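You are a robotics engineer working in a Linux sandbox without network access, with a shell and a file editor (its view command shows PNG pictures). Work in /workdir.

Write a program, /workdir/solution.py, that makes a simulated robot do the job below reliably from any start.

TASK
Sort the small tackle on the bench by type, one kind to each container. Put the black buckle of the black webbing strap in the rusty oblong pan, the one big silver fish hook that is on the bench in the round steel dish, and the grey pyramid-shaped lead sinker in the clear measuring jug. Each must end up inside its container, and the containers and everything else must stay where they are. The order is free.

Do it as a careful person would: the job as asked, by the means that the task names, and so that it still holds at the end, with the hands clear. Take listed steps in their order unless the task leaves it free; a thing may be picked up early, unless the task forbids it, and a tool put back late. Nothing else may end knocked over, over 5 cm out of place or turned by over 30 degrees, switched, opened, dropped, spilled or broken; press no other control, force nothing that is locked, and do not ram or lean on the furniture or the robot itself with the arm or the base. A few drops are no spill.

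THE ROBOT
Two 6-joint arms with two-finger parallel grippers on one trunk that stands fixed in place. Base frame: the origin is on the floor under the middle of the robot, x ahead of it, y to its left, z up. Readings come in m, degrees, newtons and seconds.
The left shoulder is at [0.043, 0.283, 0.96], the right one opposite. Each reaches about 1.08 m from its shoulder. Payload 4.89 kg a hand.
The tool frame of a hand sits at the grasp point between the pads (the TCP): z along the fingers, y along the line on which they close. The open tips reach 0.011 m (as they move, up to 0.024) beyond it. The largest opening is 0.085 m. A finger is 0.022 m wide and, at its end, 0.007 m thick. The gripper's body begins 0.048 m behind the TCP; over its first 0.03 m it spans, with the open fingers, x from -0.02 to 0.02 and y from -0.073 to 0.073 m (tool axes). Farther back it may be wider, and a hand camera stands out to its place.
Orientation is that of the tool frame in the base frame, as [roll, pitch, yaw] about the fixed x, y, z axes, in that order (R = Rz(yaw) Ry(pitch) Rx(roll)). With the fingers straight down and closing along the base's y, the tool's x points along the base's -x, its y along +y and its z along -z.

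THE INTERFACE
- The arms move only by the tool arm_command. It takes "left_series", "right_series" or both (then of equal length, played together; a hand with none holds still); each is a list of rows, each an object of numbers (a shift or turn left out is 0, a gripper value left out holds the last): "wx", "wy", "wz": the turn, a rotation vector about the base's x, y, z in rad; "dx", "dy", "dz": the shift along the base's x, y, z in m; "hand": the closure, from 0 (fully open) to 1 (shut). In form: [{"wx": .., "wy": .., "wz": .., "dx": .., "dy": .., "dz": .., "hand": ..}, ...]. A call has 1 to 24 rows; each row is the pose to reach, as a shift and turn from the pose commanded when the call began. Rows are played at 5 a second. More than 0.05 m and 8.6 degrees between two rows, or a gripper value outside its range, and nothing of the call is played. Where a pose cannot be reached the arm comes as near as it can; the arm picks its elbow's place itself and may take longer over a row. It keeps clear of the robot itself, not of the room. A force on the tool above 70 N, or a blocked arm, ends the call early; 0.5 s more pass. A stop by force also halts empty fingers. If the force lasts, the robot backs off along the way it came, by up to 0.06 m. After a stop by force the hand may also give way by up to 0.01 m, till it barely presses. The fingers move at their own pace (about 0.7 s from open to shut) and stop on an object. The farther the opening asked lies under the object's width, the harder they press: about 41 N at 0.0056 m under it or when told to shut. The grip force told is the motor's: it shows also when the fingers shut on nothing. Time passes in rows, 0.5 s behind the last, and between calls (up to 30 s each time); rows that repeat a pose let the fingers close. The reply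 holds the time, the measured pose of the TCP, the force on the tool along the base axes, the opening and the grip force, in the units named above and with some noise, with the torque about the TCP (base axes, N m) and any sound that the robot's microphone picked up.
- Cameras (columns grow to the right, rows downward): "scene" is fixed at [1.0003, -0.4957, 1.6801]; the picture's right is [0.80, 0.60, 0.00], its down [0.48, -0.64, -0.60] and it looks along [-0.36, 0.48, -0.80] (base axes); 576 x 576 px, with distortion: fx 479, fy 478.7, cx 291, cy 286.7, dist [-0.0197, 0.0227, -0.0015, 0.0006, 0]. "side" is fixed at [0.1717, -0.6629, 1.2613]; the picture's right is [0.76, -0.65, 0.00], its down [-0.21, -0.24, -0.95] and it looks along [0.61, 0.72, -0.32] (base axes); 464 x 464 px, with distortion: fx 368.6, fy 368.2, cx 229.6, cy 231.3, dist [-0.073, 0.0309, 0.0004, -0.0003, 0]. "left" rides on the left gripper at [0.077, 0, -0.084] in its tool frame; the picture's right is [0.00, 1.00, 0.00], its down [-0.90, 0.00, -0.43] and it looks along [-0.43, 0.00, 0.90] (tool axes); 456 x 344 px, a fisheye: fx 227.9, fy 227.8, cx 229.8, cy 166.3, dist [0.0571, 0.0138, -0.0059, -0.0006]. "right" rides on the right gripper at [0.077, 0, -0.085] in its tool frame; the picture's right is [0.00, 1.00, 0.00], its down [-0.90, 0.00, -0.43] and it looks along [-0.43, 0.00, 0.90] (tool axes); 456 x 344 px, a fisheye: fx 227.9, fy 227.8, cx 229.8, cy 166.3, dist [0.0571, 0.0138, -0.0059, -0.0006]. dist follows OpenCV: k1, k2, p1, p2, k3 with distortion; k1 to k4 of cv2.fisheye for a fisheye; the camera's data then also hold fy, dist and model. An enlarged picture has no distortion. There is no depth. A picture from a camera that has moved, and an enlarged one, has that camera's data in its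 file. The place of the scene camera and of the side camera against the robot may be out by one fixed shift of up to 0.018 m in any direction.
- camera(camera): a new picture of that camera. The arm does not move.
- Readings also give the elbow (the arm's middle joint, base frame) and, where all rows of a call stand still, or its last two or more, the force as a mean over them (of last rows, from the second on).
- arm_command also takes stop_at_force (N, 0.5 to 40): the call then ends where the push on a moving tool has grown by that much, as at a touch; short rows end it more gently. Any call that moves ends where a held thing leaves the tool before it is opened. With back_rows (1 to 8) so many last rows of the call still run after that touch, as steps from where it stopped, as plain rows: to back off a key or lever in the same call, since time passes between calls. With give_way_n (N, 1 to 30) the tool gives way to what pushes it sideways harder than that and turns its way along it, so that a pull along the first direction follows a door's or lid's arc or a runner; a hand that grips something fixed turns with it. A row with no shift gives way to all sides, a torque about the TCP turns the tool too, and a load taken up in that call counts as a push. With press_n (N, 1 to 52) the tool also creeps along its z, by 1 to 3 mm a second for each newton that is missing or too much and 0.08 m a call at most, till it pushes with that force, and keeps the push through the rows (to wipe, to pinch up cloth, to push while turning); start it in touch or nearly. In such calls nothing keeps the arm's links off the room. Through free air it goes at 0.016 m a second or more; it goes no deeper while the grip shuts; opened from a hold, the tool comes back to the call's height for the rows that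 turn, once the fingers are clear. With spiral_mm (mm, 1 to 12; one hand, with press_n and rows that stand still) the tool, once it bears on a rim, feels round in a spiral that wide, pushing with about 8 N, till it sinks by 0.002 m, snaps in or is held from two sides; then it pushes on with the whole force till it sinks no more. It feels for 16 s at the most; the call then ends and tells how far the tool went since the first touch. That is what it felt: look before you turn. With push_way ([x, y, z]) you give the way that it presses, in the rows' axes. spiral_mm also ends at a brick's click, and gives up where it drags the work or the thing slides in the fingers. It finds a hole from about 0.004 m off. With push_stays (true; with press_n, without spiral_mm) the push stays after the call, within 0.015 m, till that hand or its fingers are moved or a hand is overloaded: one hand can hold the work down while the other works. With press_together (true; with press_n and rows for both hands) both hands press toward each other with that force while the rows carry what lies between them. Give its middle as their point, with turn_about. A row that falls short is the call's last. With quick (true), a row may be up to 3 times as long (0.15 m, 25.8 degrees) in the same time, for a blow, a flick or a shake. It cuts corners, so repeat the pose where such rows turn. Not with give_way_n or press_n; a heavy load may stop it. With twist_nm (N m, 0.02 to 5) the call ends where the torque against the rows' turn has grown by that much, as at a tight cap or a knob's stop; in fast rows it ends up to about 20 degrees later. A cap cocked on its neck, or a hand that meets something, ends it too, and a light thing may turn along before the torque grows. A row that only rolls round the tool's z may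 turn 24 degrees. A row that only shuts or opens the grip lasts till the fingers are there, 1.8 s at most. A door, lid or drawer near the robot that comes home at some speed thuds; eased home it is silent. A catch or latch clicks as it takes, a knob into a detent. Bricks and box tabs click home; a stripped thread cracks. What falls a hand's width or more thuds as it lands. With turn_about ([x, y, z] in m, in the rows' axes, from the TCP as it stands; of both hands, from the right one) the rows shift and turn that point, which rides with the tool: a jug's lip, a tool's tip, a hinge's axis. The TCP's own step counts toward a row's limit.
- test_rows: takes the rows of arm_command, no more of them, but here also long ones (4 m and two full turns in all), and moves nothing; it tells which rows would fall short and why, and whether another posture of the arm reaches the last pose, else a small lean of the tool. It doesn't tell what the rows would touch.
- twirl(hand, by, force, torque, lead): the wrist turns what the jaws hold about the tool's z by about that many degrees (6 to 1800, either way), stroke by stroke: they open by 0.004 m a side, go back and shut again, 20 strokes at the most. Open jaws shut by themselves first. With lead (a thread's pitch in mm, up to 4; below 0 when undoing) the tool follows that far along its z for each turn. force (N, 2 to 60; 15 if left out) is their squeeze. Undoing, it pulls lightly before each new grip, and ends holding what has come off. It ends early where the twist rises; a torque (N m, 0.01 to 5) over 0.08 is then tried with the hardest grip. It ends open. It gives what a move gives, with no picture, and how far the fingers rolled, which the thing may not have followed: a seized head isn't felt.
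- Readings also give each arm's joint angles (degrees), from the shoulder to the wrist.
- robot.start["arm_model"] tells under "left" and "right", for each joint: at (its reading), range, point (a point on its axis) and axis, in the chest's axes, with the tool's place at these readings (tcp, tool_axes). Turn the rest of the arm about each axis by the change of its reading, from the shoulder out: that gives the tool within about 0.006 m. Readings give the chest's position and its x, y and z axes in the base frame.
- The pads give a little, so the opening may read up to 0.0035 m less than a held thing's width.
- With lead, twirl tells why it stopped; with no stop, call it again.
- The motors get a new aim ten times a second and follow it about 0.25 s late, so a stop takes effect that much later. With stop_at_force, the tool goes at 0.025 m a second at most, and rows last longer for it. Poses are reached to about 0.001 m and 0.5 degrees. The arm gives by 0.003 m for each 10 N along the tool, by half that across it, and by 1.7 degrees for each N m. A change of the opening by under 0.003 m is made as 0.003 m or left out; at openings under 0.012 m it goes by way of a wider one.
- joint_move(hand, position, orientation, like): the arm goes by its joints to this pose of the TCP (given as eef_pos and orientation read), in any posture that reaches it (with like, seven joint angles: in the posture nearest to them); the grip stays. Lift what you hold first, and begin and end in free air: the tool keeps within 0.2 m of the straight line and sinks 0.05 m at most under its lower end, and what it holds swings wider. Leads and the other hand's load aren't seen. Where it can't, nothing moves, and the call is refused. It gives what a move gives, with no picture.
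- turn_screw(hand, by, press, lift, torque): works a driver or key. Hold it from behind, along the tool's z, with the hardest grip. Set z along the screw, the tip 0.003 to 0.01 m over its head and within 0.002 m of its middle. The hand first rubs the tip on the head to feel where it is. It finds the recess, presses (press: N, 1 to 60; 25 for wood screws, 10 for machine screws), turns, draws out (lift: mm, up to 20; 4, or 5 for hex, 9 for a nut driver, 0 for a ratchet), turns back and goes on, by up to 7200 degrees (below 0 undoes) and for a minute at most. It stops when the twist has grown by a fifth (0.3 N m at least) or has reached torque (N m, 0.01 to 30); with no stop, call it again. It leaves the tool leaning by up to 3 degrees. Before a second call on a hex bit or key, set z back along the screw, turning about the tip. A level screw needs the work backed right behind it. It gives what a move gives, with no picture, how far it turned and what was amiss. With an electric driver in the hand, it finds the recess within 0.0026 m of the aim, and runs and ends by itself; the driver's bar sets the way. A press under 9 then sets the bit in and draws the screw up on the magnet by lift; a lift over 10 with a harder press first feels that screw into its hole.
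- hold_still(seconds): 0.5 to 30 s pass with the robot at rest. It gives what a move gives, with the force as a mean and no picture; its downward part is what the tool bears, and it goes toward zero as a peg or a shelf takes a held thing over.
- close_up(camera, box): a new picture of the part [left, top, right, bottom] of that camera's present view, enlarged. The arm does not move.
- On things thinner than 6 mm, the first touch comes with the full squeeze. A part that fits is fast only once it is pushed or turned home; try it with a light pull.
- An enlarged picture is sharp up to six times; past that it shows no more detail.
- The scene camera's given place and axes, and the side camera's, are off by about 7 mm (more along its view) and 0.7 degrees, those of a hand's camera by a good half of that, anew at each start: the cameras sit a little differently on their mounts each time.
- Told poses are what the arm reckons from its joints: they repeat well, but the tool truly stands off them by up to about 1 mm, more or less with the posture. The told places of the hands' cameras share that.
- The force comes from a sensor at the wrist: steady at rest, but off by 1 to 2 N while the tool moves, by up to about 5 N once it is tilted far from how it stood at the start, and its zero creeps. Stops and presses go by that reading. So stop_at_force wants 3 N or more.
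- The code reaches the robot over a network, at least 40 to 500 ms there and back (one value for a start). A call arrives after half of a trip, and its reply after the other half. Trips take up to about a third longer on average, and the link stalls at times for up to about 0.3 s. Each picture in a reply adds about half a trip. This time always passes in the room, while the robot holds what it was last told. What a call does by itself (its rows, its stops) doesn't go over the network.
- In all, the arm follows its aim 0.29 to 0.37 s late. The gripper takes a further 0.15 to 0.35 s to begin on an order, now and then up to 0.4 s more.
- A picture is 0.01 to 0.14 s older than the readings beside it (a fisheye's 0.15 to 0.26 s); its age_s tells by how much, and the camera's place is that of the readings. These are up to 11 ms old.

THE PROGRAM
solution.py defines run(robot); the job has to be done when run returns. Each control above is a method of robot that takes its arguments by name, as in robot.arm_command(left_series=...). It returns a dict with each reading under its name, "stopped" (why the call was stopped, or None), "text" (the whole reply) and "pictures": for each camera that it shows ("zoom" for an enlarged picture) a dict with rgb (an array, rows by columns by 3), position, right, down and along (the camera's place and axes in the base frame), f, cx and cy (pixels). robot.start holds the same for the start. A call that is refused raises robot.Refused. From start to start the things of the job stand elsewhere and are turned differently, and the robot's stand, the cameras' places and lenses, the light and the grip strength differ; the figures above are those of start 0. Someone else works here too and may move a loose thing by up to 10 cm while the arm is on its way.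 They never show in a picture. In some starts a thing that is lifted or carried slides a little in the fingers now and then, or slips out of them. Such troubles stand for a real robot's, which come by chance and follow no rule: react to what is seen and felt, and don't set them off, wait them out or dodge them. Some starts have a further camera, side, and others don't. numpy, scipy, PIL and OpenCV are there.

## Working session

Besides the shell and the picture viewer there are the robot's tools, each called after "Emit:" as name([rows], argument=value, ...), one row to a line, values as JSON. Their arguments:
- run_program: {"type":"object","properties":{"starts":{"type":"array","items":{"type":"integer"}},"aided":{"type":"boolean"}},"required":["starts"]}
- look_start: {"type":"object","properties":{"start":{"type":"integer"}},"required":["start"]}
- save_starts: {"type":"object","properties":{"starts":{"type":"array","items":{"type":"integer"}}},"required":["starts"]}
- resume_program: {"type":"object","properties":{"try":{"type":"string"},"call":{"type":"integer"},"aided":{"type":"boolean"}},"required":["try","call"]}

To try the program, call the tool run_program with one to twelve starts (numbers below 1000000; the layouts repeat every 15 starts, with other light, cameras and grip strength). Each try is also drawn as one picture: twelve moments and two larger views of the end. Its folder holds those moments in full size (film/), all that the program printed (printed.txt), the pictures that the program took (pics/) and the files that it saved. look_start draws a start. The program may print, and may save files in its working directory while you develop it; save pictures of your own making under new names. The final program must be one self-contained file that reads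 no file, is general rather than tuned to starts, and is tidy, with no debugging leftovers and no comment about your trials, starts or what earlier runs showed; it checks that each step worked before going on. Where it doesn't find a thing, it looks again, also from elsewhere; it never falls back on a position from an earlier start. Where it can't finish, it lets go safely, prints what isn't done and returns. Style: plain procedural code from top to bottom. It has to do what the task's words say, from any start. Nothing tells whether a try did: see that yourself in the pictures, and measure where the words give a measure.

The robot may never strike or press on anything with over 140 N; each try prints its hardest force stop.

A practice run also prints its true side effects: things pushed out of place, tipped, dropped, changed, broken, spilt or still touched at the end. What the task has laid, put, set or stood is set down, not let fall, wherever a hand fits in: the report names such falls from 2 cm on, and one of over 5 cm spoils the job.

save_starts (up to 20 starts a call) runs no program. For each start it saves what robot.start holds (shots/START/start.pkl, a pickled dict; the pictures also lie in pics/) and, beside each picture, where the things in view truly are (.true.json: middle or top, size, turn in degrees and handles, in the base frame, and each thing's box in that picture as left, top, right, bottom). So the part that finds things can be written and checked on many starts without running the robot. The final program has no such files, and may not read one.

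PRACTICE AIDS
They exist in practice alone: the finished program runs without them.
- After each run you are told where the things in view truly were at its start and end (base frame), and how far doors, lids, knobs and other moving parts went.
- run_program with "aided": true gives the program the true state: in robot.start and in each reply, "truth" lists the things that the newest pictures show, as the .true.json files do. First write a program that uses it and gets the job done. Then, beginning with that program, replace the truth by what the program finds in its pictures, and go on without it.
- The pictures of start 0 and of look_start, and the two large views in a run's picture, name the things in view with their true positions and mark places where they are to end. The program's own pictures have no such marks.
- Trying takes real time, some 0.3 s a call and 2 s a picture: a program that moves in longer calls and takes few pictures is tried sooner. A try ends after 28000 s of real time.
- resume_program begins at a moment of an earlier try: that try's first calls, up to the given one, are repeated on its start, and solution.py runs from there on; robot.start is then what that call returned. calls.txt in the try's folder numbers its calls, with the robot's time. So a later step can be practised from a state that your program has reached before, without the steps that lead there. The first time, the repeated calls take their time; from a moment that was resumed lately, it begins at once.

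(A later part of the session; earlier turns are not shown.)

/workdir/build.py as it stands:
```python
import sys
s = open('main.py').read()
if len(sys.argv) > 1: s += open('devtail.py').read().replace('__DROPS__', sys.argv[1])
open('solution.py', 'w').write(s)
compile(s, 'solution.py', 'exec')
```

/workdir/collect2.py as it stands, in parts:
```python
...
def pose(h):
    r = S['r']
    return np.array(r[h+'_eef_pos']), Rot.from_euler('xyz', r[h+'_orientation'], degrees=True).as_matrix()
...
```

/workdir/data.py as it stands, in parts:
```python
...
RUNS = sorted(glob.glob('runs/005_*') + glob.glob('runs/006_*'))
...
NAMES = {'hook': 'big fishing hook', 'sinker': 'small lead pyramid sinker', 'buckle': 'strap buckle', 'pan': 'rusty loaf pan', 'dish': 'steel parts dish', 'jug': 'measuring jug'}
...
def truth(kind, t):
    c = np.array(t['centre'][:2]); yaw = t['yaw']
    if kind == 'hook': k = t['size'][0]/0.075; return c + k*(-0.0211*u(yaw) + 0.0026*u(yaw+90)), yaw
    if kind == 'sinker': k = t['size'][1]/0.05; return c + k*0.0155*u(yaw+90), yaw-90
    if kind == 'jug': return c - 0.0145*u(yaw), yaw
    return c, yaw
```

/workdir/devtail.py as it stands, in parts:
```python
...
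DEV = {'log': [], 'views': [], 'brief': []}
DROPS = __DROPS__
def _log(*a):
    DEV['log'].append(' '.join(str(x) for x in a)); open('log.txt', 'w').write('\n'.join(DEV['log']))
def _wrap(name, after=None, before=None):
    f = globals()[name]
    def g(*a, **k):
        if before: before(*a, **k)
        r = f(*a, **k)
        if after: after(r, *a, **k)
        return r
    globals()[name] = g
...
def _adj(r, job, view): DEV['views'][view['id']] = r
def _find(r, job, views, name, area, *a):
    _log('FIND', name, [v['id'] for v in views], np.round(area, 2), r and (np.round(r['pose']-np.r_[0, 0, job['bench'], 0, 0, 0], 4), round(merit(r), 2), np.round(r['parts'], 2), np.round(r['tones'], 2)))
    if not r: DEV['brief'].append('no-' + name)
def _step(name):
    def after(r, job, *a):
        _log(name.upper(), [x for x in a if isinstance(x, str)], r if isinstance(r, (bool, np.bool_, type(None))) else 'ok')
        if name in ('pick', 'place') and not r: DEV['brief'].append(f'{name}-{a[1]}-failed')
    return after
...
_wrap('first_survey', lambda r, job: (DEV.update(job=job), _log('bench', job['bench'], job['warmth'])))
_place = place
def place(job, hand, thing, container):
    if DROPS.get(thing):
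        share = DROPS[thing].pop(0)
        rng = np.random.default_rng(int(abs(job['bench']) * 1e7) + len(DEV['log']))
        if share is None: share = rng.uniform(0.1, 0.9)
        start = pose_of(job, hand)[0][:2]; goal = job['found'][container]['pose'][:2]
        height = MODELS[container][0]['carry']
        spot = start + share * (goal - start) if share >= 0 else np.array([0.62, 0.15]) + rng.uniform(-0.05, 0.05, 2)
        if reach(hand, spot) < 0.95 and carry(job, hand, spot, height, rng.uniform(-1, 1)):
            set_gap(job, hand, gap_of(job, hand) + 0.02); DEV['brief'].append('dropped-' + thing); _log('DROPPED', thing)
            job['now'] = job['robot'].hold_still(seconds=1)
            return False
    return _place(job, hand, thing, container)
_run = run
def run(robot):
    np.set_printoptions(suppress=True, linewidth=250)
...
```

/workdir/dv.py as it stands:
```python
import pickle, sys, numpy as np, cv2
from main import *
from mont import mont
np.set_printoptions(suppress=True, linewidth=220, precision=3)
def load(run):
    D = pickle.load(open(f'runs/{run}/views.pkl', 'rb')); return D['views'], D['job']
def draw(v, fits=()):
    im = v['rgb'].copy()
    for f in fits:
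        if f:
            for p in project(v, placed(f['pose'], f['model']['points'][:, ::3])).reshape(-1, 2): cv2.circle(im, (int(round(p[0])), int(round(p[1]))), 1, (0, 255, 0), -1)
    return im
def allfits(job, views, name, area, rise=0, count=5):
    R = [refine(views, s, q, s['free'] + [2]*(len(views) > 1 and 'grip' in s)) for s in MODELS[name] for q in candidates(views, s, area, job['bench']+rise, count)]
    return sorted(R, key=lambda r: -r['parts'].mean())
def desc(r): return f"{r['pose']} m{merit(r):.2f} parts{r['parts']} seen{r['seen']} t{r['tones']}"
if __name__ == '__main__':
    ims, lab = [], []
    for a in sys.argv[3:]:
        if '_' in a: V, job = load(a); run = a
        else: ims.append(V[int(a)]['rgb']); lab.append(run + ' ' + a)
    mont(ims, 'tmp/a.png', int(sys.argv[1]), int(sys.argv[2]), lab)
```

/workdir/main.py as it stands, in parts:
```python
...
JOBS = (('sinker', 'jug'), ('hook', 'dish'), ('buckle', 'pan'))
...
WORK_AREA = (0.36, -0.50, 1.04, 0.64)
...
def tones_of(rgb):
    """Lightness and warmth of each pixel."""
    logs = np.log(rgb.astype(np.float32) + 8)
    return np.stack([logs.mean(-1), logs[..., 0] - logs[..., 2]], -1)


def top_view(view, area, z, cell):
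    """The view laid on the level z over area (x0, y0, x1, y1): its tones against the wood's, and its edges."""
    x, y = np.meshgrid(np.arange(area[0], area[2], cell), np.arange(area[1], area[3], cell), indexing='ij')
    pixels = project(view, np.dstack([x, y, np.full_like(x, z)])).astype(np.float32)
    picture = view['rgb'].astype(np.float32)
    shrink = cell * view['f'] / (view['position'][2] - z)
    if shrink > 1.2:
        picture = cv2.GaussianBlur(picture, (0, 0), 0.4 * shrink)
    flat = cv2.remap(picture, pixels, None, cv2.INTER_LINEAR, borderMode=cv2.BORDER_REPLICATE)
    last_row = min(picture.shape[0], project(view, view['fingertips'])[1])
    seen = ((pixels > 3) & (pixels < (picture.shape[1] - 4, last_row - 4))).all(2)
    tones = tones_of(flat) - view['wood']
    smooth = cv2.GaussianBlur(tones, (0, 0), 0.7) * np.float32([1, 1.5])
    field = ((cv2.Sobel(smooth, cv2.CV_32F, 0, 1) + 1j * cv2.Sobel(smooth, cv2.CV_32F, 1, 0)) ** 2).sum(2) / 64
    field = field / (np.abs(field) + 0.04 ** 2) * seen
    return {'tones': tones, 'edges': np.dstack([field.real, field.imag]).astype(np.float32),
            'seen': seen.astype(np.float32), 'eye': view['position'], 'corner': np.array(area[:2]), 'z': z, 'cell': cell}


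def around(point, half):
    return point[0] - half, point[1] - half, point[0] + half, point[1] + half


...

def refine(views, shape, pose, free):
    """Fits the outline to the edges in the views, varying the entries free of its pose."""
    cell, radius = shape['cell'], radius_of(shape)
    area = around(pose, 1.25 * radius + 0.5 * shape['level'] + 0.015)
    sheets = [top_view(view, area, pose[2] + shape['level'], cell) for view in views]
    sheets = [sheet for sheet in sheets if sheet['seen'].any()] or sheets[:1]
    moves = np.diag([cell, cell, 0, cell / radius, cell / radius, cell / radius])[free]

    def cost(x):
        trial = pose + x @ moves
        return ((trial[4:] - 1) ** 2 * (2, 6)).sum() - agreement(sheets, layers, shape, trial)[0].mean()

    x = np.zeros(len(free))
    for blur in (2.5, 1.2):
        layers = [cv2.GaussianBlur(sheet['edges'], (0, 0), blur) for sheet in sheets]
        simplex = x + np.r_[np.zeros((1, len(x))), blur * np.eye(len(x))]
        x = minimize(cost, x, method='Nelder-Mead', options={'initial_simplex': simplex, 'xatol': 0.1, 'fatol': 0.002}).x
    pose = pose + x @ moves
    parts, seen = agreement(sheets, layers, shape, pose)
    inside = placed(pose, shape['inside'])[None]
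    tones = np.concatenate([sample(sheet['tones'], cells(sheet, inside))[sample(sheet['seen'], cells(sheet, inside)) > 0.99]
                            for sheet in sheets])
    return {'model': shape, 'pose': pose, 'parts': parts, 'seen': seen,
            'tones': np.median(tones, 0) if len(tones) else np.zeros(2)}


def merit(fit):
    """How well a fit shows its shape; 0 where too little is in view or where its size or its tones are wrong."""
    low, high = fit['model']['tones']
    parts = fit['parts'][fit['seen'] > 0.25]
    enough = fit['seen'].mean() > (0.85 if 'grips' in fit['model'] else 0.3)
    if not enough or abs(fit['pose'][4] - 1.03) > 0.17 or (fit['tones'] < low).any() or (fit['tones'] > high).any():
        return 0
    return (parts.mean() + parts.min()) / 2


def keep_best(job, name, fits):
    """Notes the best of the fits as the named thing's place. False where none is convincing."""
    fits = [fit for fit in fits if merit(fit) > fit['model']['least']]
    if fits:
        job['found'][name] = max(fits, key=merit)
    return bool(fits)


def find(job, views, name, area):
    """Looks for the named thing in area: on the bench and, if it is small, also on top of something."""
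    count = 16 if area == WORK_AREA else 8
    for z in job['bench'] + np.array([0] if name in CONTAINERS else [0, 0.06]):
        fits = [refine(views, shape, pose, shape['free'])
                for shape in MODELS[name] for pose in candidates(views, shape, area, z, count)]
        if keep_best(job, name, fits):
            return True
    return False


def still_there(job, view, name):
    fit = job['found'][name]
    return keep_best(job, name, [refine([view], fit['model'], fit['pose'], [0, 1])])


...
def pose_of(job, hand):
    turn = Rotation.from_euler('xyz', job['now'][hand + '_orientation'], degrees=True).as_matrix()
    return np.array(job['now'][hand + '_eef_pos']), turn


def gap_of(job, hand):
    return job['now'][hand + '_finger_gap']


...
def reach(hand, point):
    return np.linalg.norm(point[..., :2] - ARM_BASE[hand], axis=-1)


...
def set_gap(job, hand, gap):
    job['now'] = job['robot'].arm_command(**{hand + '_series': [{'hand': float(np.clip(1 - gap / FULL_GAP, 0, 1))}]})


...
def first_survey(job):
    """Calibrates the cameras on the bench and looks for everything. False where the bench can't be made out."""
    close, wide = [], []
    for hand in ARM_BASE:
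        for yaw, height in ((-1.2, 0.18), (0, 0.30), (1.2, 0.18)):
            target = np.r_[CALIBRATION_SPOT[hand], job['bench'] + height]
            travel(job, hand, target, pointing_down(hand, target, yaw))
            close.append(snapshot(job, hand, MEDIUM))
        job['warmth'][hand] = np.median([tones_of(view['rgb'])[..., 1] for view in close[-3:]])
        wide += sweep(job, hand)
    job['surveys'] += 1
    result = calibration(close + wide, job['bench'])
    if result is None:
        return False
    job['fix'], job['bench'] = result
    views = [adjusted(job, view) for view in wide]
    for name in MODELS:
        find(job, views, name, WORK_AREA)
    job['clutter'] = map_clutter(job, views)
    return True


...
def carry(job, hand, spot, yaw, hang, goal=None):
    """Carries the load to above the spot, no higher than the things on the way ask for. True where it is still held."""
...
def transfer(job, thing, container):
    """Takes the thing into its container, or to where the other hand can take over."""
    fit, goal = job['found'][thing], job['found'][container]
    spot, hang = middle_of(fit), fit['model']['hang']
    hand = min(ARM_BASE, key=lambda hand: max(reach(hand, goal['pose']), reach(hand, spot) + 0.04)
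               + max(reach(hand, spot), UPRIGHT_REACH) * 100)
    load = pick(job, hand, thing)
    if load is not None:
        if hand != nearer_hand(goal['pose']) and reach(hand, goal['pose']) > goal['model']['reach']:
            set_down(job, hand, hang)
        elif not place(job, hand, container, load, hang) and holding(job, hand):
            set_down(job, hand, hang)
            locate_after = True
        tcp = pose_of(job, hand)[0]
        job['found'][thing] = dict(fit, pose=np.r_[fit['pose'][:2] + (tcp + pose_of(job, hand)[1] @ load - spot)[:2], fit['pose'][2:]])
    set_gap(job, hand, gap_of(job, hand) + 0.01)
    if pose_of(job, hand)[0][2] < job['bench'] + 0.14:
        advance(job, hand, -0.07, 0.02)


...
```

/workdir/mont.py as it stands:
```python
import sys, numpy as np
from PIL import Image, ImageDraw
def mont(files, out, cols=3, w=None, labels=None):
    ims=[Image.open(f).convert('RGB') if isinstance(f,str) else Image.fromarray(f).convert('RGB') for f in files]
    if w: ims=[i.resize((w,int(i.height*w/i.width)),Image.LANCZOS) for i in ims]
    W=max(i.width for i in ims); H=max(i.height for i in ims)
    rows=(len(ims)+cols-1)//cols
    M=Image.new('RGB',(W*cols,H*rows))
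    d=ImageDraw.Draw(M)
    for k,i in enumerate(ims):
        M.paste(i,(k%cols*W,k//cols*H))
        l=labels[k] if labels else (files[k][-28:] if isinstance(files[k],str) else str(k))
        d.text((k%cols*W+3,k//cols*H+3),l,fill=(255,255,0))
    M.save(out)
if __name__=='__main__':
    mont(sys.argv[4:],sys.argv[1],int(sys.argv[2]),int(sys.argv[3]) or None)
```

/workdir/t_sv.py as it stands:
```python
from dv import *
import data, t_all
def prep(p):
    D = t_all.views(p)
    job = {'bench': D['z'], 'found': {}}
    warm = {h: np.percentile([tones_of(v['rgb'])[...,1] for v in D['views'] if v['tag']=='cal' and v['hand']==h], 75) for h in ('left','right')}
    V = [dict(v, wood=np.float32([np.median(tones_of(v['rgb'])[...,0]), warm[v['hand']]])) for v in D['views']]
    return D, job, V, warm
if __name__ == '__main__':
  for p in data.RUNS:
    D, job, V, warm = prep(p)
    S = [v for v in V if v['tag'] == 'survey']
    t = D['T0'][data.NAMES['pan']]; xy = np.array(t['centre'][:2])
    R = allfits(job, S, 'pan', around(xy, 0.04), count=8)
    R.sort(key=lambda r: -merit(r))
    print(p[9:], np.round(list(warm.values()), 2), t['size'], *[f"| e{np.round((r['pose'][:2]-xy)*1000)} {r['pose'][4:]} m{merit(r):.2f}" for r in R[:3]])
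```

```bash
cd /workdir && cat > ed.py <<'EOF'
def edit(path, *pairs):
    s = open(path).read()
    for a, b in zip(pairs[::2], pairs[1::2]):
        assert s.count(a) == 1, (s.count(a), a)
        s = s.replace(a, b)
    open(path, 'w').write(s)
def between(path, start, end, new):
    s = open(path).read()
    a = s.index(start); b = s.index(end, a) if end else len(s)
    open(path, 'w').write(s[:a] + new + s[b:])
EOF
python - <<'EOF'
from ed import *
between('main.py', 'def merit(fit):', 'def find(', '''def merit(fit):
    """How well a fit shows its shape; 0 where its size or its tones are wrong."""
    (low, high), sizes = fit['model']['tones'], fit['model']['sizes']
    parts = fit['parts'][fit['seen'] > 0.25]
    if not (len(parts) and sizes[0] - 0.06 < fit['pose'][4] < sizes[-1] + 0.11
            and (fit['tones'] > low).all() and (fit['tones'] < high).all()):
        return 0
    return (parts.mean() + parts.min()) / 2 - strain(fit['pose'])


def keep_best(job, name, fits, in_view):
    """Notes the best of the fits as the named thing's place. False where none is convincing."""
    fits = [fit for fit in fits if fit['seen'].mean() > in_view and merit(fit) > fit['model']['least']]
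    if fits:
        job['found'][name] = max(fits, key=merit)
    return bool(fits)


''')
edit('main.py', "if keep_best(job, name, fits):", "if keep_best(job, name, fits, 0.75):",
 "fit['pose'], [0, 1])])", "fit['pose'], [0, 1])], 0.3)",
 "return ((trial[4:] - 1) ** 2 * (2, 6)).sum() - agreement", "return strain(trial) - agreement",
 "def refine(views", '''def strain(pose):
    return 2 * (pose[4] - 1) ** 2 + 6 * (pose[5] - 1) ** 2


def refine(views''',
 "np.median([tones_of(view['rgb'])[..., 1] for view in close[-3:]])", "np.percentile([tones_of(view['rgb'])[..., 1] for view in close[-3:]], 70)",
 "            locate_after = True\n", "")
between('devtail.py', 'def _find(', 'def _step', '''def _find(r, job, views, name, area, *a):
    f = job['found'].get(name)
    _log('FIND', name, [v['id'] for v in views], np.round(area, 2), r and (f"{np.round(f['pose']-np.r_[0, 0, job['bench'], 0, 0, 0], 4)} m{merit(f):.2f} {np.round(f['parts'], 2)} {np.round(f['tones'], 2)}"))
    if not r: DEV['brief'].append('no-' + name)
_wrap('still_there', lambda r, job, view, name: _find(r, job, [view], name, [0]))
_wrap('choose_grasp', lambda r, job, hand, fit: _log('GRASP', np.round(r['tcp'], 3), np.round(Rotation.from_matrix(r['turn']).as_euler('xyz', degrees=True)), round(r['width'], 3)))
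''')
edit('devtail.py', "if name in ('pick', 'place') and not r: DEV['brief'].append(f'{name}-{a[1]}-failed')", "if name in ('pick', 'place') and (r is None or r is False or r is np.False_): DEV['brief'].append(f'{name}-{a[1]}-failed')")
between('devtail.py', '_place = place', '_run = run', '''_place = place
def place(job, hand, container, load, hang):
    thing = [t for t, c in JOBS if c == container][0]
    if DROPS.get(thing):
        share = DROPS[thing].pop(0)
        rng = np.random.default_rng(int(abs(job['bench']) * 1e7) + len(DEV['log']))
        if share is None: share = rng.uniform(0.1, 0.9)
        start = pose_of(job, hand)[0][:2]; goal = job['found'][container]['pose'][:2]
        if share > 1: spot = goal + (start - goal) / np.linalg.norm(start - goal) * (share - 1)
        else: spot = start + share * (goal - start) if share >= 0 else np.array([0.62, 0.15]) + rng.uniform(-0.05, 0.05, 2)
        if reach(hand, spot) < 0.95 and carry(job, hand, spot, rng.uniform(-1, 1), hang * rng.uniform(0.3, 1) + 0.1 * (thing == 'sinker' and share <= 1), container):
            set_gap(job, hand, gap_of(job, hand) + 0.02); DEV['brief'].append('dropped-' + thing); _log('DROPPED', thing)
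            job['now'] = job['robot'].hold_still(seconds=1)
            return False
    return _place(job, hand, container, load, hang)
''')
EOF
python build.py '{}'
```

```text
(no output)
```

Emit:
run_program(starts=[20,21])

```text
start 20: the program ran to its end; ended at 749 s after 303 calls; force stops 0; side effects: none; picture: runs/008_start20/film.png
truly, at the start (base frame, m): strap buckle middle [0.647, 0.112, 0.806], turned 156.0 degrees; rusty loaf pan middle [0.492, -0.291, 0.829], turned -87.0 degrees; big fishing hook middle [0.672, 0.181, 0.803], turned -130.0 degrees; steel parts dish middle [0.835, 0.202, 0.823], turned 90.0 degrees; small lead pyramid sinker middle [0.593, 0.288, 0.81], turned -156.0 degrees; measuring jug middle [0.747, -0.325, 0.873], turned 60.0 degrees; black webbing strap middle [0.614, 0.117, 0.804], its own corners [[0.692, 0.082, 0.801], [0.699, 0.098, 0.801], [0.635, 0.126, 0.803], [0.625, 0.142, 0.803]], 88% lying open; drive head switch middle [0.792, 0.338, 0.891], turned to -0.0 degrees (shut 0.0, open 48.0); blue tub lid middle [0.807, -0.102, 0.858], turned -91.0 degrees; degreaser bottle trigger middle [0.962, -0.093, 1.026], turned to -0.0 degrees (shut 0.0, open 20.0); white rinse tub middle [0.807, -0.102, 0.831], turned -91.0 degrees
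truly, at the end (base frame, m): strap buckle middle [0.49, -0.292, 0.812], turned 158.0 degrees; rusty loaf pan middle [0.492, -0.291, 0.829], turned -87.0 degrees; big fishing hook middle [0.834, 0.203, 0.818], turned -130.0 degrees; steel parts dish middle [0.835, 0.202, 0.823], turned 90.0 degrees; small lead pyramid sinker middle [0.738, -0.335, 0.812], turned -2.0 degrees; measuring jug middle [0.747, -0.327, 0.873], turned 60.0 degrees; white plastic chip middle [0.524, -0.368, 0.806], turned -77.0 degrees; black webbing strap middle [0.491, -0.291, 0.809], its own corners [[0.531, -0.315, 0.805], [0.532, -0.298, 0.805], [0.486, -0.278, 0.805], [0.485, -0.296, 0.805]], 45% lying open
truly, parts that move: drive head switch turns from 0 (shut) to 48 (open) degrees: -0 at the start, -0 to -0 on the way, -0 at the end; degreaser bottle trigger turns from 0 (shut) to 20 (open) degrees: -0 at the start, -0 to -0 on the way, -0 at the end; speed dial turns from 0 (shut) to 240 (open) degrees: 0 at the start, 0 to 0 on the way, 0 at the end; counter zero key slides from 0 (shut) to 2 (open) mm: -0 at the start, -0 to -0 on the way, -0 at the end; take-up switch turns from 0 (shut) to 48 (open) degrees: -0 at the start, -0 to -0 on the way, -0 at the end; power switch turns from 0 (shut) to 48 (open) degrees: -0 at the start, -0 to -0 on the way, -0 at the end; tool drawer slides from 0 (shut) to 320 (open) mm: 0 at the start, 0 to 0 on the way, 0 at the end; kitchen scale tare button slides from 0 (shut) to 2 (open) mm: -0 at the start, -0 to -0 on the way, -0 at the end
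The sinker is in the jug.
Not done: the hook is not seen in the dish.
The buckle is in the pan.
no-hook no-hook no-hook no-hook no-hook no-hook no-hook no-hook no-hook no-hook no-hook no-hook no-hook no-hook no-hook no-hook no-hook no-hook no-hook no-hook no-hook no-hook no-hook no-hook no-hook no-hook cpu 230

start 21: the program ran to its end; ended at 423 s after 185 calls; force stops 0; side effects: none; picture: runs/008_start21/film.png
truly, at the start (base frame, m): strap buckle middle [0.483, 0.208, 0.808], turned -67.0 degrees; rusty loaf pan middle [0.523, -0.152, 0.832], turned 74.0 degrees; big fishing hook middle [0.468, 0.034, 0.805], turned -175.0 degrees; steel parts dish middle [0.862, 0.244, 0.825], turned -8.0 degrees; small lead pyramid sinker middle [0.47, 0.281, 0.812], turned -139.0 degrees; measuring jug middle [0.745, -0.256, 0.875], turned 156.0 degrees; blue tub lid middle [0.805, -0.071, 0.86], turned -94.0 degrees; white rinse tub middle [0.805, -0.071, 0.833], turned -94.0 degrees; black webbing strap middle [0.504, 0.183, 0.806], its own corners [[0.47, 0.261, 0.803], [0.454, 0.254, 0.803], [0.482, 0.19, 0.804], [0.479, 0.173, 0.804]], 88% lying open; degreaser bottle trigger middle [0.961, -0.068, 1.028], turned to -0.0 degrees (shut 0.0, open 20.0)
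truly, at the end (base frame, m): strap buckle middle [0.524, -0.152, 0.814], turned -38.0 degrees; rusty loaf pan middle [0.523, -0.152, 0.832], turned 74.0 degrees; big fishing hook middle [0.861, 0.246, 0.82], turned -149.0 degrees; steel parts dish middle [0.862, 0.244, 0.825], turned -8.0 degrees; small lead pyramid sinker middle [0.752, -0.241, 0.816], turned -137.0 degrees; measuring jug middle [0.746, -0.257, 0.875], turned 156.0 degrees
truly, parts that move: degreaser bottle trigger turns from 0 (shut) to 20 (open) degrees: -0 at the start, -0 to -0 on the way, -0 at the end; drive head switch turns from 0 (shut) to 48 (open) degrees: -0 at the start, -0 to -0 on the way, -0 at the end; speed dial turns from 0 (shut) to 240 (open) degrees: 0 at the start, 0 to 0 on the way, 0 at the end; counter zero key slides from 0 (shut) to 2 (open) mm: -0 at the start, -0 to -0 on the way, -0 at the end; take-up switch turns from 0 (shut) to 48 (open) degrees: -0 at the start, -0 to -0 on the way, -0 at the end; tool drawer slides from 0 (shut) to 320 (open) mm: 0 at the start, 0 to 0 on the way, 0 at the end; power switch turns from 0 (shut) to 48 (open) degrees: -0 at the start, -0 to -0 on the way, -0 at the end; kitchen scale tare button slides from 0 (shut) to 2 (open) mm: -0 at the start, -0 to -0 on the way, -0 at the end
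The sinker is in the jug.
The hook is in the dish.
The buckle is in the pan.
no-hook no-hook no-hook no-hook no-hook no-hook no-hook no-hook cpu 107
```

```bash
cd /workdir && grep "hook" runs/008_start20/log.txt | cut -c1-170 | head -16;  grep "hook" runs/008_start21/log.txt | cut -c1-170; sed -n '/FIND sinker \[16\]/,/PUT_AWAY/p' runs/008_start21/log.txt | cut -c1-175 | head -70
```

```text
FIND hook [3, 4, 5, 6, 10, 11, 12, 13] [ 0.36 -0.5   1.04  0.64] [0.6865 0.1969 0.     4.0409 0.9583 1.    ] m0.69 [0.87 0.79 0.82 0.82 0.82 0.61] [ 0.42 -0.4 ]
FIND hook [21] [0.63 0.14 0.71 0.22] [0.6871 0.1953 0.     4.0057 0.9621 1.    ] m0.70 [0.87 0.82 0.82 0.84 0.81 0.61] [ 0.25 -0.4 ]
FIND hook [22] [0.63 0.14 0.71 0.22] [0.6873 0.1957 0.     4.0067 0.9629 1.    ] m0.70 [0.88 0.83 0.83 0.81 0.81 0.62] [ 0.17 -0.4 ]
PICK ['left', 'hook'] ok
FIND hook [25] [0.8  0.16 0.88 0.24] False
FIND hook [26] [0.71 0.07 0.97 0.33] False
FIND hook [27] [0.71 0.07 0.97 0.33] False
FIND hook [28, 29, 30, 31, 32, 33, 34, 35] [ 0.36 -0.5   1.04  0.64] [0.7564 0.6431 0.     1.4807 0.9143 1.    ] m0.52 [0.64 0.75 0.62 0.81 0.85 0.38] [-0.41 -0.05]
FIND hook [36] [0.72 0.62 0.8  0.7 ] False
FIND hook [37] [0.63 0.53 0.89 0.79] False
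FIND hook [38] [0.63 0.53 0.89 0.79] False
FIND hook [40] [0.72 0.62 0.8  0.7 ] False
FIND hook [41] [0.63 0.53 0.89 0.79] False
FIND hook [42] [0.63 0.53 0.89 0.79] False
FIND hook [43, 44, 45, 46, 47, 48, 49, 50] [ 0.36 -0.5   1.04  0.64] False
FIND hook [52] [0.72 0.62 0.8  0.7 ] False
FIND hook [3, 4, 5, 6, 10, 11, 12, 13] [ 0.36 -0.5   1.04  0.64] [0.49   0.0327 0.     3.215  1.0443 1.    ] m0.65 [0.84 0.78 0.84 0.81 0.78 0.55] [ 0.55 -0.44]
FIND hook [21] [ 0.43 -0.01  0.51  0.07] [0.4906 0.0331 0.     3.2166 1.0466 1.    ] m0.62 [0.83 0.78 0.81 0.79 0.79 0.49] [ 0.23 -0.35]
FIND hook [22] [ 0.43 -0.01  0.51  0.07] [0.4908 0.0332 0.     3.2176 1.0445 1.    ] m0.62 [0.83 0.78 0.81 0.81 0.79 0.5 ] [ 0.26 -0.35]
PICK ['left', 'hook'] ok
FIND hook [25] [0.82 0.2  0.9  0.28] False
FIND hook [26] [0.73 0.11 0.99 0.37] False
FIND hook [27] [0.73 0.11 0.99 0.37] False
FIND hook [28, 29, 30, 31, 32, 33, 34, 35] [ 0.36 -0.5   1.04  0.64] False
PUT_AWAY ['hook', 'dish'] True
FIND hook [45] [0.82 0.2  0.9  0.28] False
FIND hook [46] [0.73 0.11 0.99 0.37] False
FIND hook [47] [0.73 0.11 0.99 0.37] False
FIND hook [48, 49, 50, 51, 52, 53, 54, 55] [ 0.36 -0.5   1.04  0.64] False
PUT_AWAY ['hook', 'dish'] True
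FIND sinker [16] [0.43 0.24 0.51 0.32] [0.4801 0.2693 0.     2.2856 1.0026 1.    ] m0.73 [0.77 0.79 0.71] [ 0.22 -0.58]
GRASP [0.479 0.271 0.827] [180.   0. 131.] 0.019
   grip right t=103.3 p=[0.5184 0.2251 0.1948] o=[179.8, -0.1, 130.5] F=[-0.1, -0.7, 0.2] gap=0.0391 gf=0.0 stop=None
   move right t=104.9 p=[0.4791 0.271  0.19  ] o=[-179.7, -0.1, 131.0] F=[0.1, -0.6, 0.0] gap=0.0391 gf=0.4 stop=None off=0.6 
   move right t=106.3 p=[0.478  0.2715 0.1531] o=[179.8, -0.1, 131.0] F=[-0.3, -0.9, 1.0] gap=0.0391 gf=0.0 stop=None off=0.7 
   move right t=112.9 p=[0.4786 0.2708 0.0391] o=[-180.0, 0.4, 131.0] F=[0.5, -0.6, 0.5] gap=0.0391 gf=0.3 stop=None off=0.5 {'stop_at_force': 4}
   move right t=116.0 p=[0.4787 0.2705 0.0215] o=[-179.9, 0.5, 131.0] F=[-0.2, 0.3, 1.5] gap=0.0391 gf=0.0 stop=stopped in row 12 (right hand): the force on the tool changed b
   move right t=117.3 p=[0.4787 0.2706 0.0237] o=[-180.0, 0.4, 131.0] F=[-0.1, 0.4, 0.2] gap=0.0391 gf=0.1 stop=None off=0.4 
   grip right t=119.1 p=[0.4787 0.2706 0.0237] o=[-180.0, 0.4, 131.0] F=[0.0, 0.4, 0.2] gap=0.0191 gf=96.8 stop=None
   move right t=120.9 p=[0.4788 0.2706 0.0541] o=[-179.6, 0.4, 131.0] F=[0.1, -0.5, -0.2] gap=0.0191 gf=96.4 stop=None off=0.5 
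PICK ['right', 'sinker'] ok
   move right t=122.9 p=[0.4786 0.2709 0.1827] o=[-180.0, -0.1, 131.0] F=[-0.4, -0.2, -0.9] gap=0.0191 gf=96.9 stop=None off=0.4 
   move right t=124.9 p=[0.5798 0.2398 0.1825] o=[179.5, -0.1, 135.3] F=[-0.1, -0.4, -0.2] gap=0.0191 gf=96.9 stop=None off=0.4 
   move right t=129.3 p=[ 0.7594 -0.2625  0.1827] o=[-179.7, 0.3, 139.9] F=[0.1, 0.3, 0.0] gap=0.0191 gf=96.3 stop=None off=0.5 
  picture 17
FIND jug [17] [0] [ 0.7582 -0.262   0.      2.7178  0.9989  1.    ] m0.56 [0.6  0.69 0.52] [ 0.09 -0.24]
   move right t=130.9 p=[ 0.7579 -0.2617  0.1785] o=[-179.8, -0.2, 139.9] F=[0.7, -0.1, -0.3] gap=0.0191 gf=96.5 stop=None off=0.7 
   move right t=135.7 p=[ 0.7581 -0.2615  0.1087] o=[179.9, -0.1, 140.3] F=[-0.4, -0.5, 0.4] gap=0.0191 gf=96.5 stop=None off=0.6 {'stop_at_force': 3}
PLACE ['right', 'jug'] True
   grip right t=136.8 p=[ 0.7581 -0.2614  0.1088] o=[179.9, -0.1, 140.3] F=[-0.3, -0.7, 0.9] gap=0.0296 gf=0.1 stop=None
   move right t=138.8 p=[ 0.7584 -0.2618  0.1788] o=[179.9, -0.1, 140.3] F=[0.0, -0.5, 0.2] gap=0.0296 gf=0.1 stop=None off=0.4 
   move right t=140.4 p=[ 0.758  -0.2627  0.22  ] o=[179.9, -0.1, 140.3] F=[-0.2, -0.2, -0.2] gap=0.0296 gf=0.0 stop=None off=1.0 
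   move right t=142.6 p=[ 0.8285 -0.2615  0.3352] o=[179.7, 0.2, -179.7] F=[-0.1, -0.3, 0.2] gap=0.0296 gf=0.2 stop=None off=0.7 
  picture 18
FIND jug [18] [ 0.63 -0.39  0.89 -0.13] [ 0.7601 -0.2638  0.      2.7113  1.0011  1.    ] m0.75 [0.76 0.76 0.75] [ 0.12 -0.29]
   move right t=144.8 p=[ 0.8206 -0.2548  0.2052] o=[-179.7, -0.1, 179.8] F=[0.2, -0.8, 0.3] gap=0.0293 gf=0.2 stop=None off=0.4 
  picture 19
FIND sinker [19] [ 0.71 -0.29  0.79 -0.21] [ 0.7618 -0.2521  0.      2.3146  1.0173  1.    ] m0.74 [0.76 0.74 0.74] [ 0.72 -0.58]
PUT_AWAY ['sinker', 'jug'] True
```

```bash
cd /workdir && python dv.py 4 456 008_start20 23 25 26 27 008_start21 23 25 26 27; python - <<'EOF'
from dv import *
for run, c in (('008_start20', (0.845,0.215)), ('008_start21', (0.875,0.255))):
  V, job = load(run)
  for i in (25,26,27):
    print(i, desc(max(allfits(job, [V[i]], 'hook', around(c,0.04), count=8), key=merit)))
EOF
```

```text
25 [0.848 0.22  0.799 4.056 0.99  1.   ] m0.44 parts[0.41  0.508 0.512 0.646 0.454 0.387] seen[1. 1. 1. 1. 1. 1.] t[ 0.194 -0.494]
26 [0.848 0.219 0.799 4.065 0.977 1.   ] m0.39 parts[0.397 0.519 0.348 0.529 0.447 0.359] seen[1. 1. 1. 1. 1. 1.] t[ 0.486 -0.506]
27 [0.848 0.22  0.799 4.049 0.979 1.   ] m0.42 parts[0.45  0.408 0.511 0.577 0.501 0.376] seen[1. 1. 1. 1. 1. 1.] t[ 0.204 -0.492]
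25 [0.882 0.257 0.804 3.71  1.066 1.   ] m0.38 parts[0.548 0.626 0.517 0.741 0.253 0.405] seen[1. 1. 1. 1. 1. 1.] t[ 0.492 -0.471]
26 [0.882 0.257 0.804 3.709 1.072 1.   ] m0.38 parts[0.566 0.648 0.42  0.677 0.283 0.444] seen[1. 1. 1. 1. 1. 1.] t[ 0.558 -0.474]
27 [0.883 0.255 0.804 3.668 1.06  1.   ] m0.42 parts[0.488 0.599 0.562 0.614 0.426 0.354] seen[1. 1. 1. 1. 1. 1.] t[ 0.068 -0.452]
```

View /workdir/tmp/a.png

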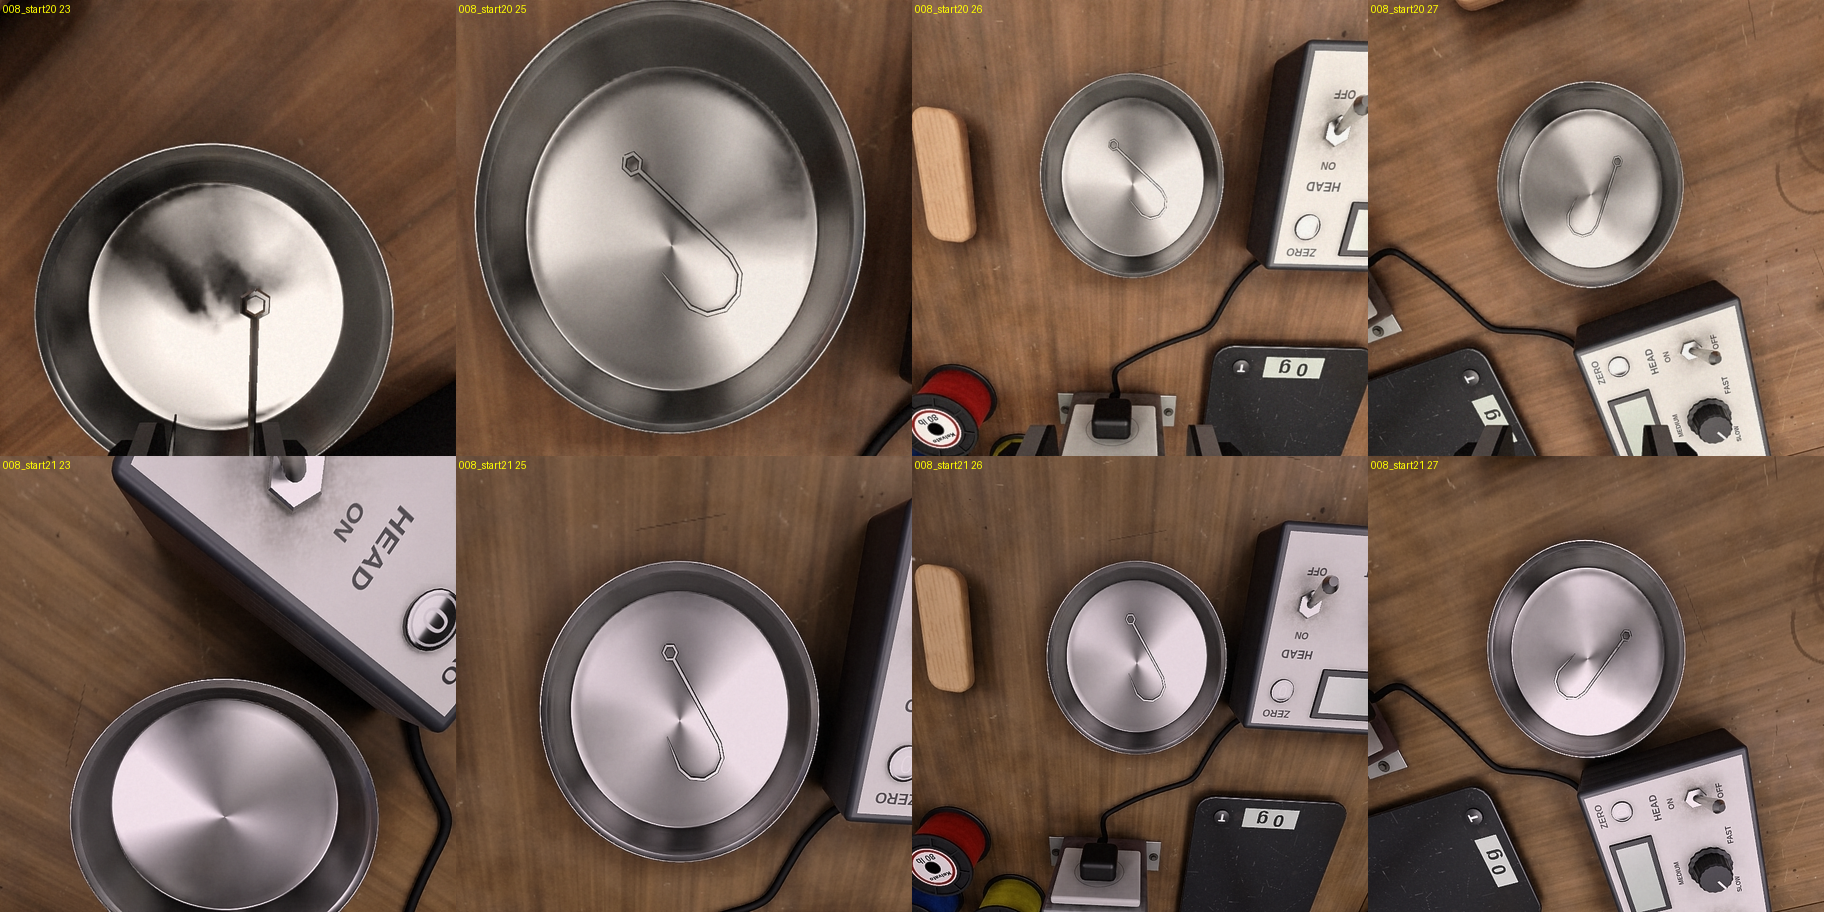

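```bash
cd /workdir && python - <<'EOF'
from dv import *
import glob
for k in range(20):
    s = pickle.load(open(f'shots/{k}/start.pkl','rb'))
    out = []
    for h in ('left','right'):
        p = s['pictures'][h]
        R = Rotation.from_euler('xyz', s[h+'_orientation'], degrees=True).as_matrix()
        out.append(f"{p['rgb'].shape[:2]} f{p['f']:.0f} c({p['cx']:.0f},{p['cy']:.0f}) {p.get('model')} at{(np.array(p['position'])-s[h+'_eef_pos'])@R} al{np.array(p['along'])@R}")
    print(k, *out[:1], out[1][:32])
for run in ('008_start20','008_start21'):
    V, job = load(run)
    for i in (3,10,23,25): print(run, i, V[i]['rgb'].shape, V[i]['f'], V[i]['centre'], V[i]['position'], V[i]['axes'][2], V[i]['fingertips'])
EOF
ls runs/008_start21/pics | head -5; cat runs/008_start21/pics/000_left.json | head -c 900
```

```text
0 (344, 456) f228 c(230,166) fisheye at[ 0.075 -0.    -0.084] al[-0.431  0.     0.902] (344, 456) f228 c(230,166) fishe
1 (344, 456) f228 c(230,166) fisheye at[ 0.076 -0.    -0.084] al[-0.431  0.     0.902] (344, 456) f228 c(230,166) fishe
2 (344, 456) f228 c(230,166) fisheye at[ 0.075 -0.    -0.084] al[-0.429  0.     0.903] (344, 456) f228 c(230,166) fishe
3 (344, 456) f228 c(230,166) fisheye at[ 0.075 -0.    -0.084] al[-0.43   0.     0.903] (344, 456) f228 c(230,166) fishe
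4 (344, 456) f228 c(230,166) fisheye at[ 0.076 -0.    -0.084] al[-0.432 -0.001  0.902] (344, 456) f228 c(230,166) fishe
5 (344, 456) f228 c(230,166) fisheye at[ 0.076 -0.    -0.084] al[-0.429  0.001  0.903] (344, 456) f228 c(230,166) fishe
6 (344, 456) f228 c(230,166) fisheye at[ 0.076 -0.    -0.084] al[-0.429 -0.     0.904] (344, 456) f228 c(230,166) fishe
7 (344, 456) f228 c(230,166) fisheye at[ 0.075 -0.    -0.084] al[-0.43  -0.     0.903] (344, 456) f228 c(230,166) fishe
8 (344, 456) f228 c(230,166) fisheye at[ 0.076  0.    -0.084] al[-0.432 -0.     0.902] (344, 456) f228 c(230,166) fishe
9 (344, 456) f228 c(230,166) fisheye at[ 0.076  0.    -0.084] al[-0.432 -0.     0.902] (344, 456) f228 c(230,166) fishe
10 (344, 456) f228 c(230,166) fisheye at[ 0.076 -0.    -0.084] al[-0.43  -0.001  0.903] (344, 456) f228 c(230,166) fishe
11 (344, 456) f228 c(230,166) fisheye at[ 0.076 -0.    -0.084] al[-0.431 -0.     0.902] (344, 456) f228 c(230,166) fishe
12 (344, 456) f228 c(230,166) fisheye at[ 0.076 -0.    -0.084] al[-0.431 -0.001  0.902] (344, 456) f228 c(230,166) fishe
13 (344, 456) f228 c(230,166) fisheye at[ 0.076 -0.    -0.084] al[-0.43   0.001  0.903] (344, 456) f228 c(230,166) fishe
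14 (344, 456) f228 c(230,166) fisheye at[ 0.075  0.    -0.084] al[-0.43   0.     0.903] (344, 456) f228 c(230,166) fishe
15 (344, 456) f228 c(230,166) fisheye at[ 0.076 -0.    -0.085] al[-0.43   0.     0.903] (344, 456) f228 c(230,166) fishe
16 (344, 456) f228 c(230,166) fisheye at[ 0.075 -0.    -0.084] al[-0.43   0.001  0.903] (344, 456) f228 c(230,166) fishe
17 (344, 456) f228 c(230,166) fisheye at[ 0.075 -0.    -0.084] al[-0.432 -0.001  0.902] (344, 456) f228 c(230,166) fishe
18 (344, 456) f228 c(230,166) fisheye at[ 0.076  0.    -0.084] al[-0.429  0.     0.903] (344, 456) f228 c(230,166) fishe
19 (344, 456) f228 c(230,166) fisheye at[ 0.075 -0.    -0.084] al[-0.431 -0.002  0.902] (344, 456) f228 c(230,166) fishe
008_start20 3 (456, 456, 3) 392.7 [227.4 377.4] [0.528 0.205 1.216] [ 0.429 -0.004 -0.903] [0.588 0.2   1.114]
008_start20 10 (456, 456, 3) 392.7 [227.4 377.4] [ 0.502 -0.05   1.221] [ 0.429 -0.01  -0.903] [ 0.567 -0.05   1.114]
008_start20 23 (456, 456, 3) 392.7 [227.4 377.4] [0.796 0.162 0.989] [ 0.274  0.336 -0.901] [0.838 0.206 0.887]
008_start20 25 (456, 456, 3) 594.2 [227.2 524.6] [0.834 0.208 1.08 ] [ 0.429 -0.002 -0.903] [0.894 0.203 0.979]
008_start21 3 (456, 456, 3) 392.7 [227.4 377.4] [0.518 0.202 1.216] [ 0.437  0.003 -0.899] [0.588 0.2   1.114]
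008_start21 10 (456, 456, 3) 392.7 [227.4 377.4] [ 0.505 -0.052  1.218] [ 0.437  0.004 -0.899] [ 0.568 -0.05   1.114]
008_start21 23 (456, 456, 3) 392.7 [227.4 377.4] [0.82  0.321 1.022] [ 0.217 -0.373 -0.902] [0.852 0.26  0.919]
008_start21 25 (456, 456, 3) 594.2 [227.2 524.6] [0.806 0.249 1.194] [ 0.533 -0.009 -0.846] [0.886 0.246 1.1  ]
000_left.json
000_left.png
000_right.json
000_right.png
000_scene.json
{"position": [0.4166, 0.2685, 1.3155], "right": [-0.0021, 1.0, -0.0009], "down": [0.9026, 0.0022, 0.4306], "along": [0.4306, 0.0001, -0.9026], "f": 227.9, "cx": 229.8, "cy": 166.3, "fy": 227.8, "dist": [0.0571, 0.0138, -0.0059, -0.0006], "model": "fisheye", "age_s": 0.19}
```

```bash
cd /workdir && sed -n "/PICK \['left', 'hook'\]/,/picture 27/p" runs/008_start21/log.txt | cut -c1-260 | head -40
```

```text
PICK ['left', 'hook'] ok
   move left t=185.4 p=[0.4682 0.0384 0.1407] o=[-179.9, -0.2, 94.1] F=[-0.2, 0.1, 0.0] gap=0.0768 gf=93.6 stop=None off=0.4 
   move left t=189.2 p=[0.8584 0.25   0.1406] o=[-179.9, 0.3, 119.9] F=[-0.3, -0.4, 0.1] gap=0.0768 gf=93.8 stop=None off=0.8 
  picture 23
FIND dish [23] [0] [0.8623 0.2443 0.     0.     1.0288 1.    ] m0.78 [0.86 0.75 0.79] [ 0.47 -0.47]
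   move left t=190.8 p=[0.8593 0.2497 0.124 ] o=[179.7, -0.3, 119.9] F=[-0.3, 0.6, 0.1] gap=0.0768 gf=92.9 stop=None off=0.4 
   move left t=194.5 p=[0.8596 0.2501 0.0647] o=[-179.8, 0.3, 119.9] F=[-0.1, 0.4, -0.2] gap=0.0768 gf=93.6 stop=None off=1.0 {'stop_at_force': 4}
   move left t=198.2 p=[0.8591 0.2497 0.0284] o=[-179.8, -0.2, 120.4] F=[-0.5, 0.4, 0.3] gap=0.0763 gf=93.9 stop=stopped in row 15 (left hand): the force on the tool changed by as much as was asked; the commanded pose now lies on the row's line, as far along a
LOWER ['left'] True
PLACE ['left', 'dish'] True
   grip left t=199.6 p=[0.8591 0.2497 0.0285] o=[-179.8, -0.3, 120.4] F=[-0.5, 0.3, 0.4] gap=0.0853 gf=0.0 stop=None
   move left t=201.6 p=[0.8588 0.2494 0.0982] o=[-179.8, -0.3, 120.4] F=[0.1, 0.1, -0.3] gap=0.0853 gf=0.0 stop=None off=0.8 
   move left t=203.6 p=[0.8586 0.2495 0.2202] o=[179.6, -0.2, 120.4] F=[-0.1, 0.3, -0.5] gap=0.0853 gf=0.0 stop=None off=0.3 
   move left t=206.5 p=[0.89   0.2464 0.3403] o=[-179.2, 7.6, 179.8] F=[-0.3, 0.5, -0.1] gap=0.0853 gf=0.2 stop=None off=1.2 
  picture 24
FIND dish [24] [0.73 0.11 0.99 0.37] [0.8623 0.2439 0.     0.     1.0303 1.    ] m0.80 [0.85 0.86 0.78] [ 0.77 -0.47]
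   move left t=208.0 p=[0.8946 0.246  0.323 ] o=[-179.3, 6.9, 179.8] F=[-0.5, 0.4, 0.1] gap=0.0853 gf=0.0 stop=None off=124.0 
  picture 25
FIND hook [25] [0.82 0.2  0.9  0.28] False
   move left t=211.1 p=[0.8918 0.2461 0.3314] o=[-179.3, 6.9, 179.7] F=[-0.1, -0.1, -0.2] gap=0.0853 gf=0.0 stop=None off=9.6 
  picture 26
FIND hook [26] [0.73 0.11 0.99 0.37] False
   move left t=216.9 p=[0.8725 0.3108 0.296 ] o=[-177.6, 1.3, -111.0] F=[-0.2, 0.1, 0.4] gap=0.0853 gf=0.0 stop=None off=0.6 
  picture 27
```

```bash
cd /workdir && python - <<'EOF'
from t_sv import *
for thing, box in JOBS:
    out = []
    for p in data.RUNS[4:]:
        D, job, V, warm = prep(p)
        for v in V:
            if v['tag'] == data.NAMES[box]:
                T = {t['name']: t for t in v['truth']}
                xy = data.truth(box, T[v['tag']])[0]
                R = allfits(job, [v], thing, around(xy, 0.06), count=8)
                out.append(round(float(max(merit(r) for r in R)), 2))
    print(thing, out)
EOF
```

```text
sinker [0.33, 0.14, 0.35, 0.28, 0.3, 0.0, 0.36, 0.3, 0.35, 0.31, 0.38, 0.33, 0.4, 0.2, 0.27, 0.0, 0.35, 0.29, 0.26, 0.0, 0.35, 0.0, 0.32, 0.31]
hook [0.33, 0.33, 0.31, 0.29, 0.33, 0.33, 0.33, 0.34, 0.32, 0.32, 0.3, 0.28, 0.32, 0.29, 0.35, 0.31, 0.3, 0.29, 0.28, 0.31, 0.31, 0.31, 0.32, 0.32]
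buckle [0.08, 0.02, 0.12, -0.01, 0.1, -0.01, -0.07, 0.04, 0.08, -0.03, 0.09, 0.05, 0.0, -0.01, 0.0, 0.0, -0.06, -0.03, 0.0, 0.0, 0.0, 0.0, 0.0, 0.0]
```

```bash
cd /workdir && cat > t_h.py <<'EOF'
import main
from t_sv import *
src = open('main.py').read()
a, b = src.index('def top_view('), src.index('def around(')
P = [prep(p) for p in data.RUNS[:10]]
L = [(load(r), c) for r, c in (('008_start20', (0.845,0.215)), ('008_start21', (0.875,0.255)))]
for name, new in (('0.04', "0.04 ** 2"), ('0.02', "0.02 ** 2"), ('ad', "0.012 ** 2 + 0.3 * cv2.GaussianBlur(np.minimum(np.abs(field), 0.01), (0, 0), 6)")):
    exec(src[a:b].replace("0.04 ** 2", new), main.__dict__)
    best = lambda job, v, xy, h: round(float(max(merit(r) for r in allfits(job, v, 'hook', around(xy, h), count=8))), 2)
    tr, fa, be, fs = [], [], [], []
    for (V, job), c in L: tr += [best(job, [V[i]], c, 0.04) for i in (25, 26, 27)]
    for D, job, V, warm in P:
        for v in V:
            T = {t['name']: t for t in v['truth']}
            if v['tag'] == 'steel parts dish after' and np.isfinite(1): tr.append(best(job, [v], data.truth('hook', T['big fishing hook'])[0], 0.04)) if 'big fishing hook' in T else 0
            if v['tag'] == 'steel parts dish': fa.append(best(job, [v], data.truth('dish', T[v['tag']])[0], 0.06))
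        S = [v for v in V if v['tag'] == 'survey']
        xy = data.truth('hook', D['T0']['big fishing hook'])[0]
        R = allfits(job, S, 'hook', WORK_AREA, count=12)
        be.append(round(float(max([0]+[merit(r) for r in R if np.linalg.norm(r['pose'][:2]-xy) < 0.01])), 2))
        fs.append(round(float(max([0]+[merit(r) for r in R if np.linalg.norm(r['pose'][:2]-xy) > 0.04 and r['tones'][1] < -0.1 and r['seen'].mean() > 0.75])), 2))
    print(name, '\n in dish', tr, '\n empty', fa, '\n bench', be, '\n false', fs)
EOF
python t_h.py
```

```text
0.04 
 in dish [0.44, 0.39, 0.42, 0.38, 0.38, 0.42, 0.35, 0.27, 0.47] 
 empty [0.33, 0.33, 0.31, 0.29, 0.33, 0.33, 0.33, 0.34, 0.32, 0.32, 0.3, 0.28] 
 bench [0.69, 0.68, 0.66, 0.61, 0.69, 0.69, 0.69, 0.57, 0.63, 0.58] 
 false [0.39, 0.38, 0.39, 0.38, 0.36, 0.39, 0.36, 0.35, 0.38, 0.38]
0.02 
 in dish [0.36, 0.49, 0.5, 0.45, 0.46, 0.5, 0.48, 0.44, 0.54] 
 empty [0.4, 0.39, 0.36, 0.32, 0.38, 0.38, 0.4, 0.41, 0.39, 0.43, 0.35, 0.33] 
 bench [0.73, 0.73, 0.71, 0.66, 0.74, 0.74, 0.73, 0.63, 0.69, 0.64] 
 false [0.4, 0.39, 0.42, 0.4, 0.38, 0.41, 0.38, 0.38, 0.4, 0.4]
ad 
 in dish [0.46, 0.45, 0.46, 0.41, 0.42, 0.45, 0.45, 0.45, 0.5] 
 empty [0.36, 0.33, 0.33, 0.3, 0.35, 0.35, 0.36, 0.37, 0.34, 0.37, 0.32, 0.3] 
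 bench [0.68, 0.68, 0.67, 0.61, 0.69, 0.68, 0.69, 0.58, 0.63, 0.59] 
 false [0.38, 0.38, 0.4, 0.38, 0.35, 0.39, 0.36, 0.35, 0.38, 0.38]
```

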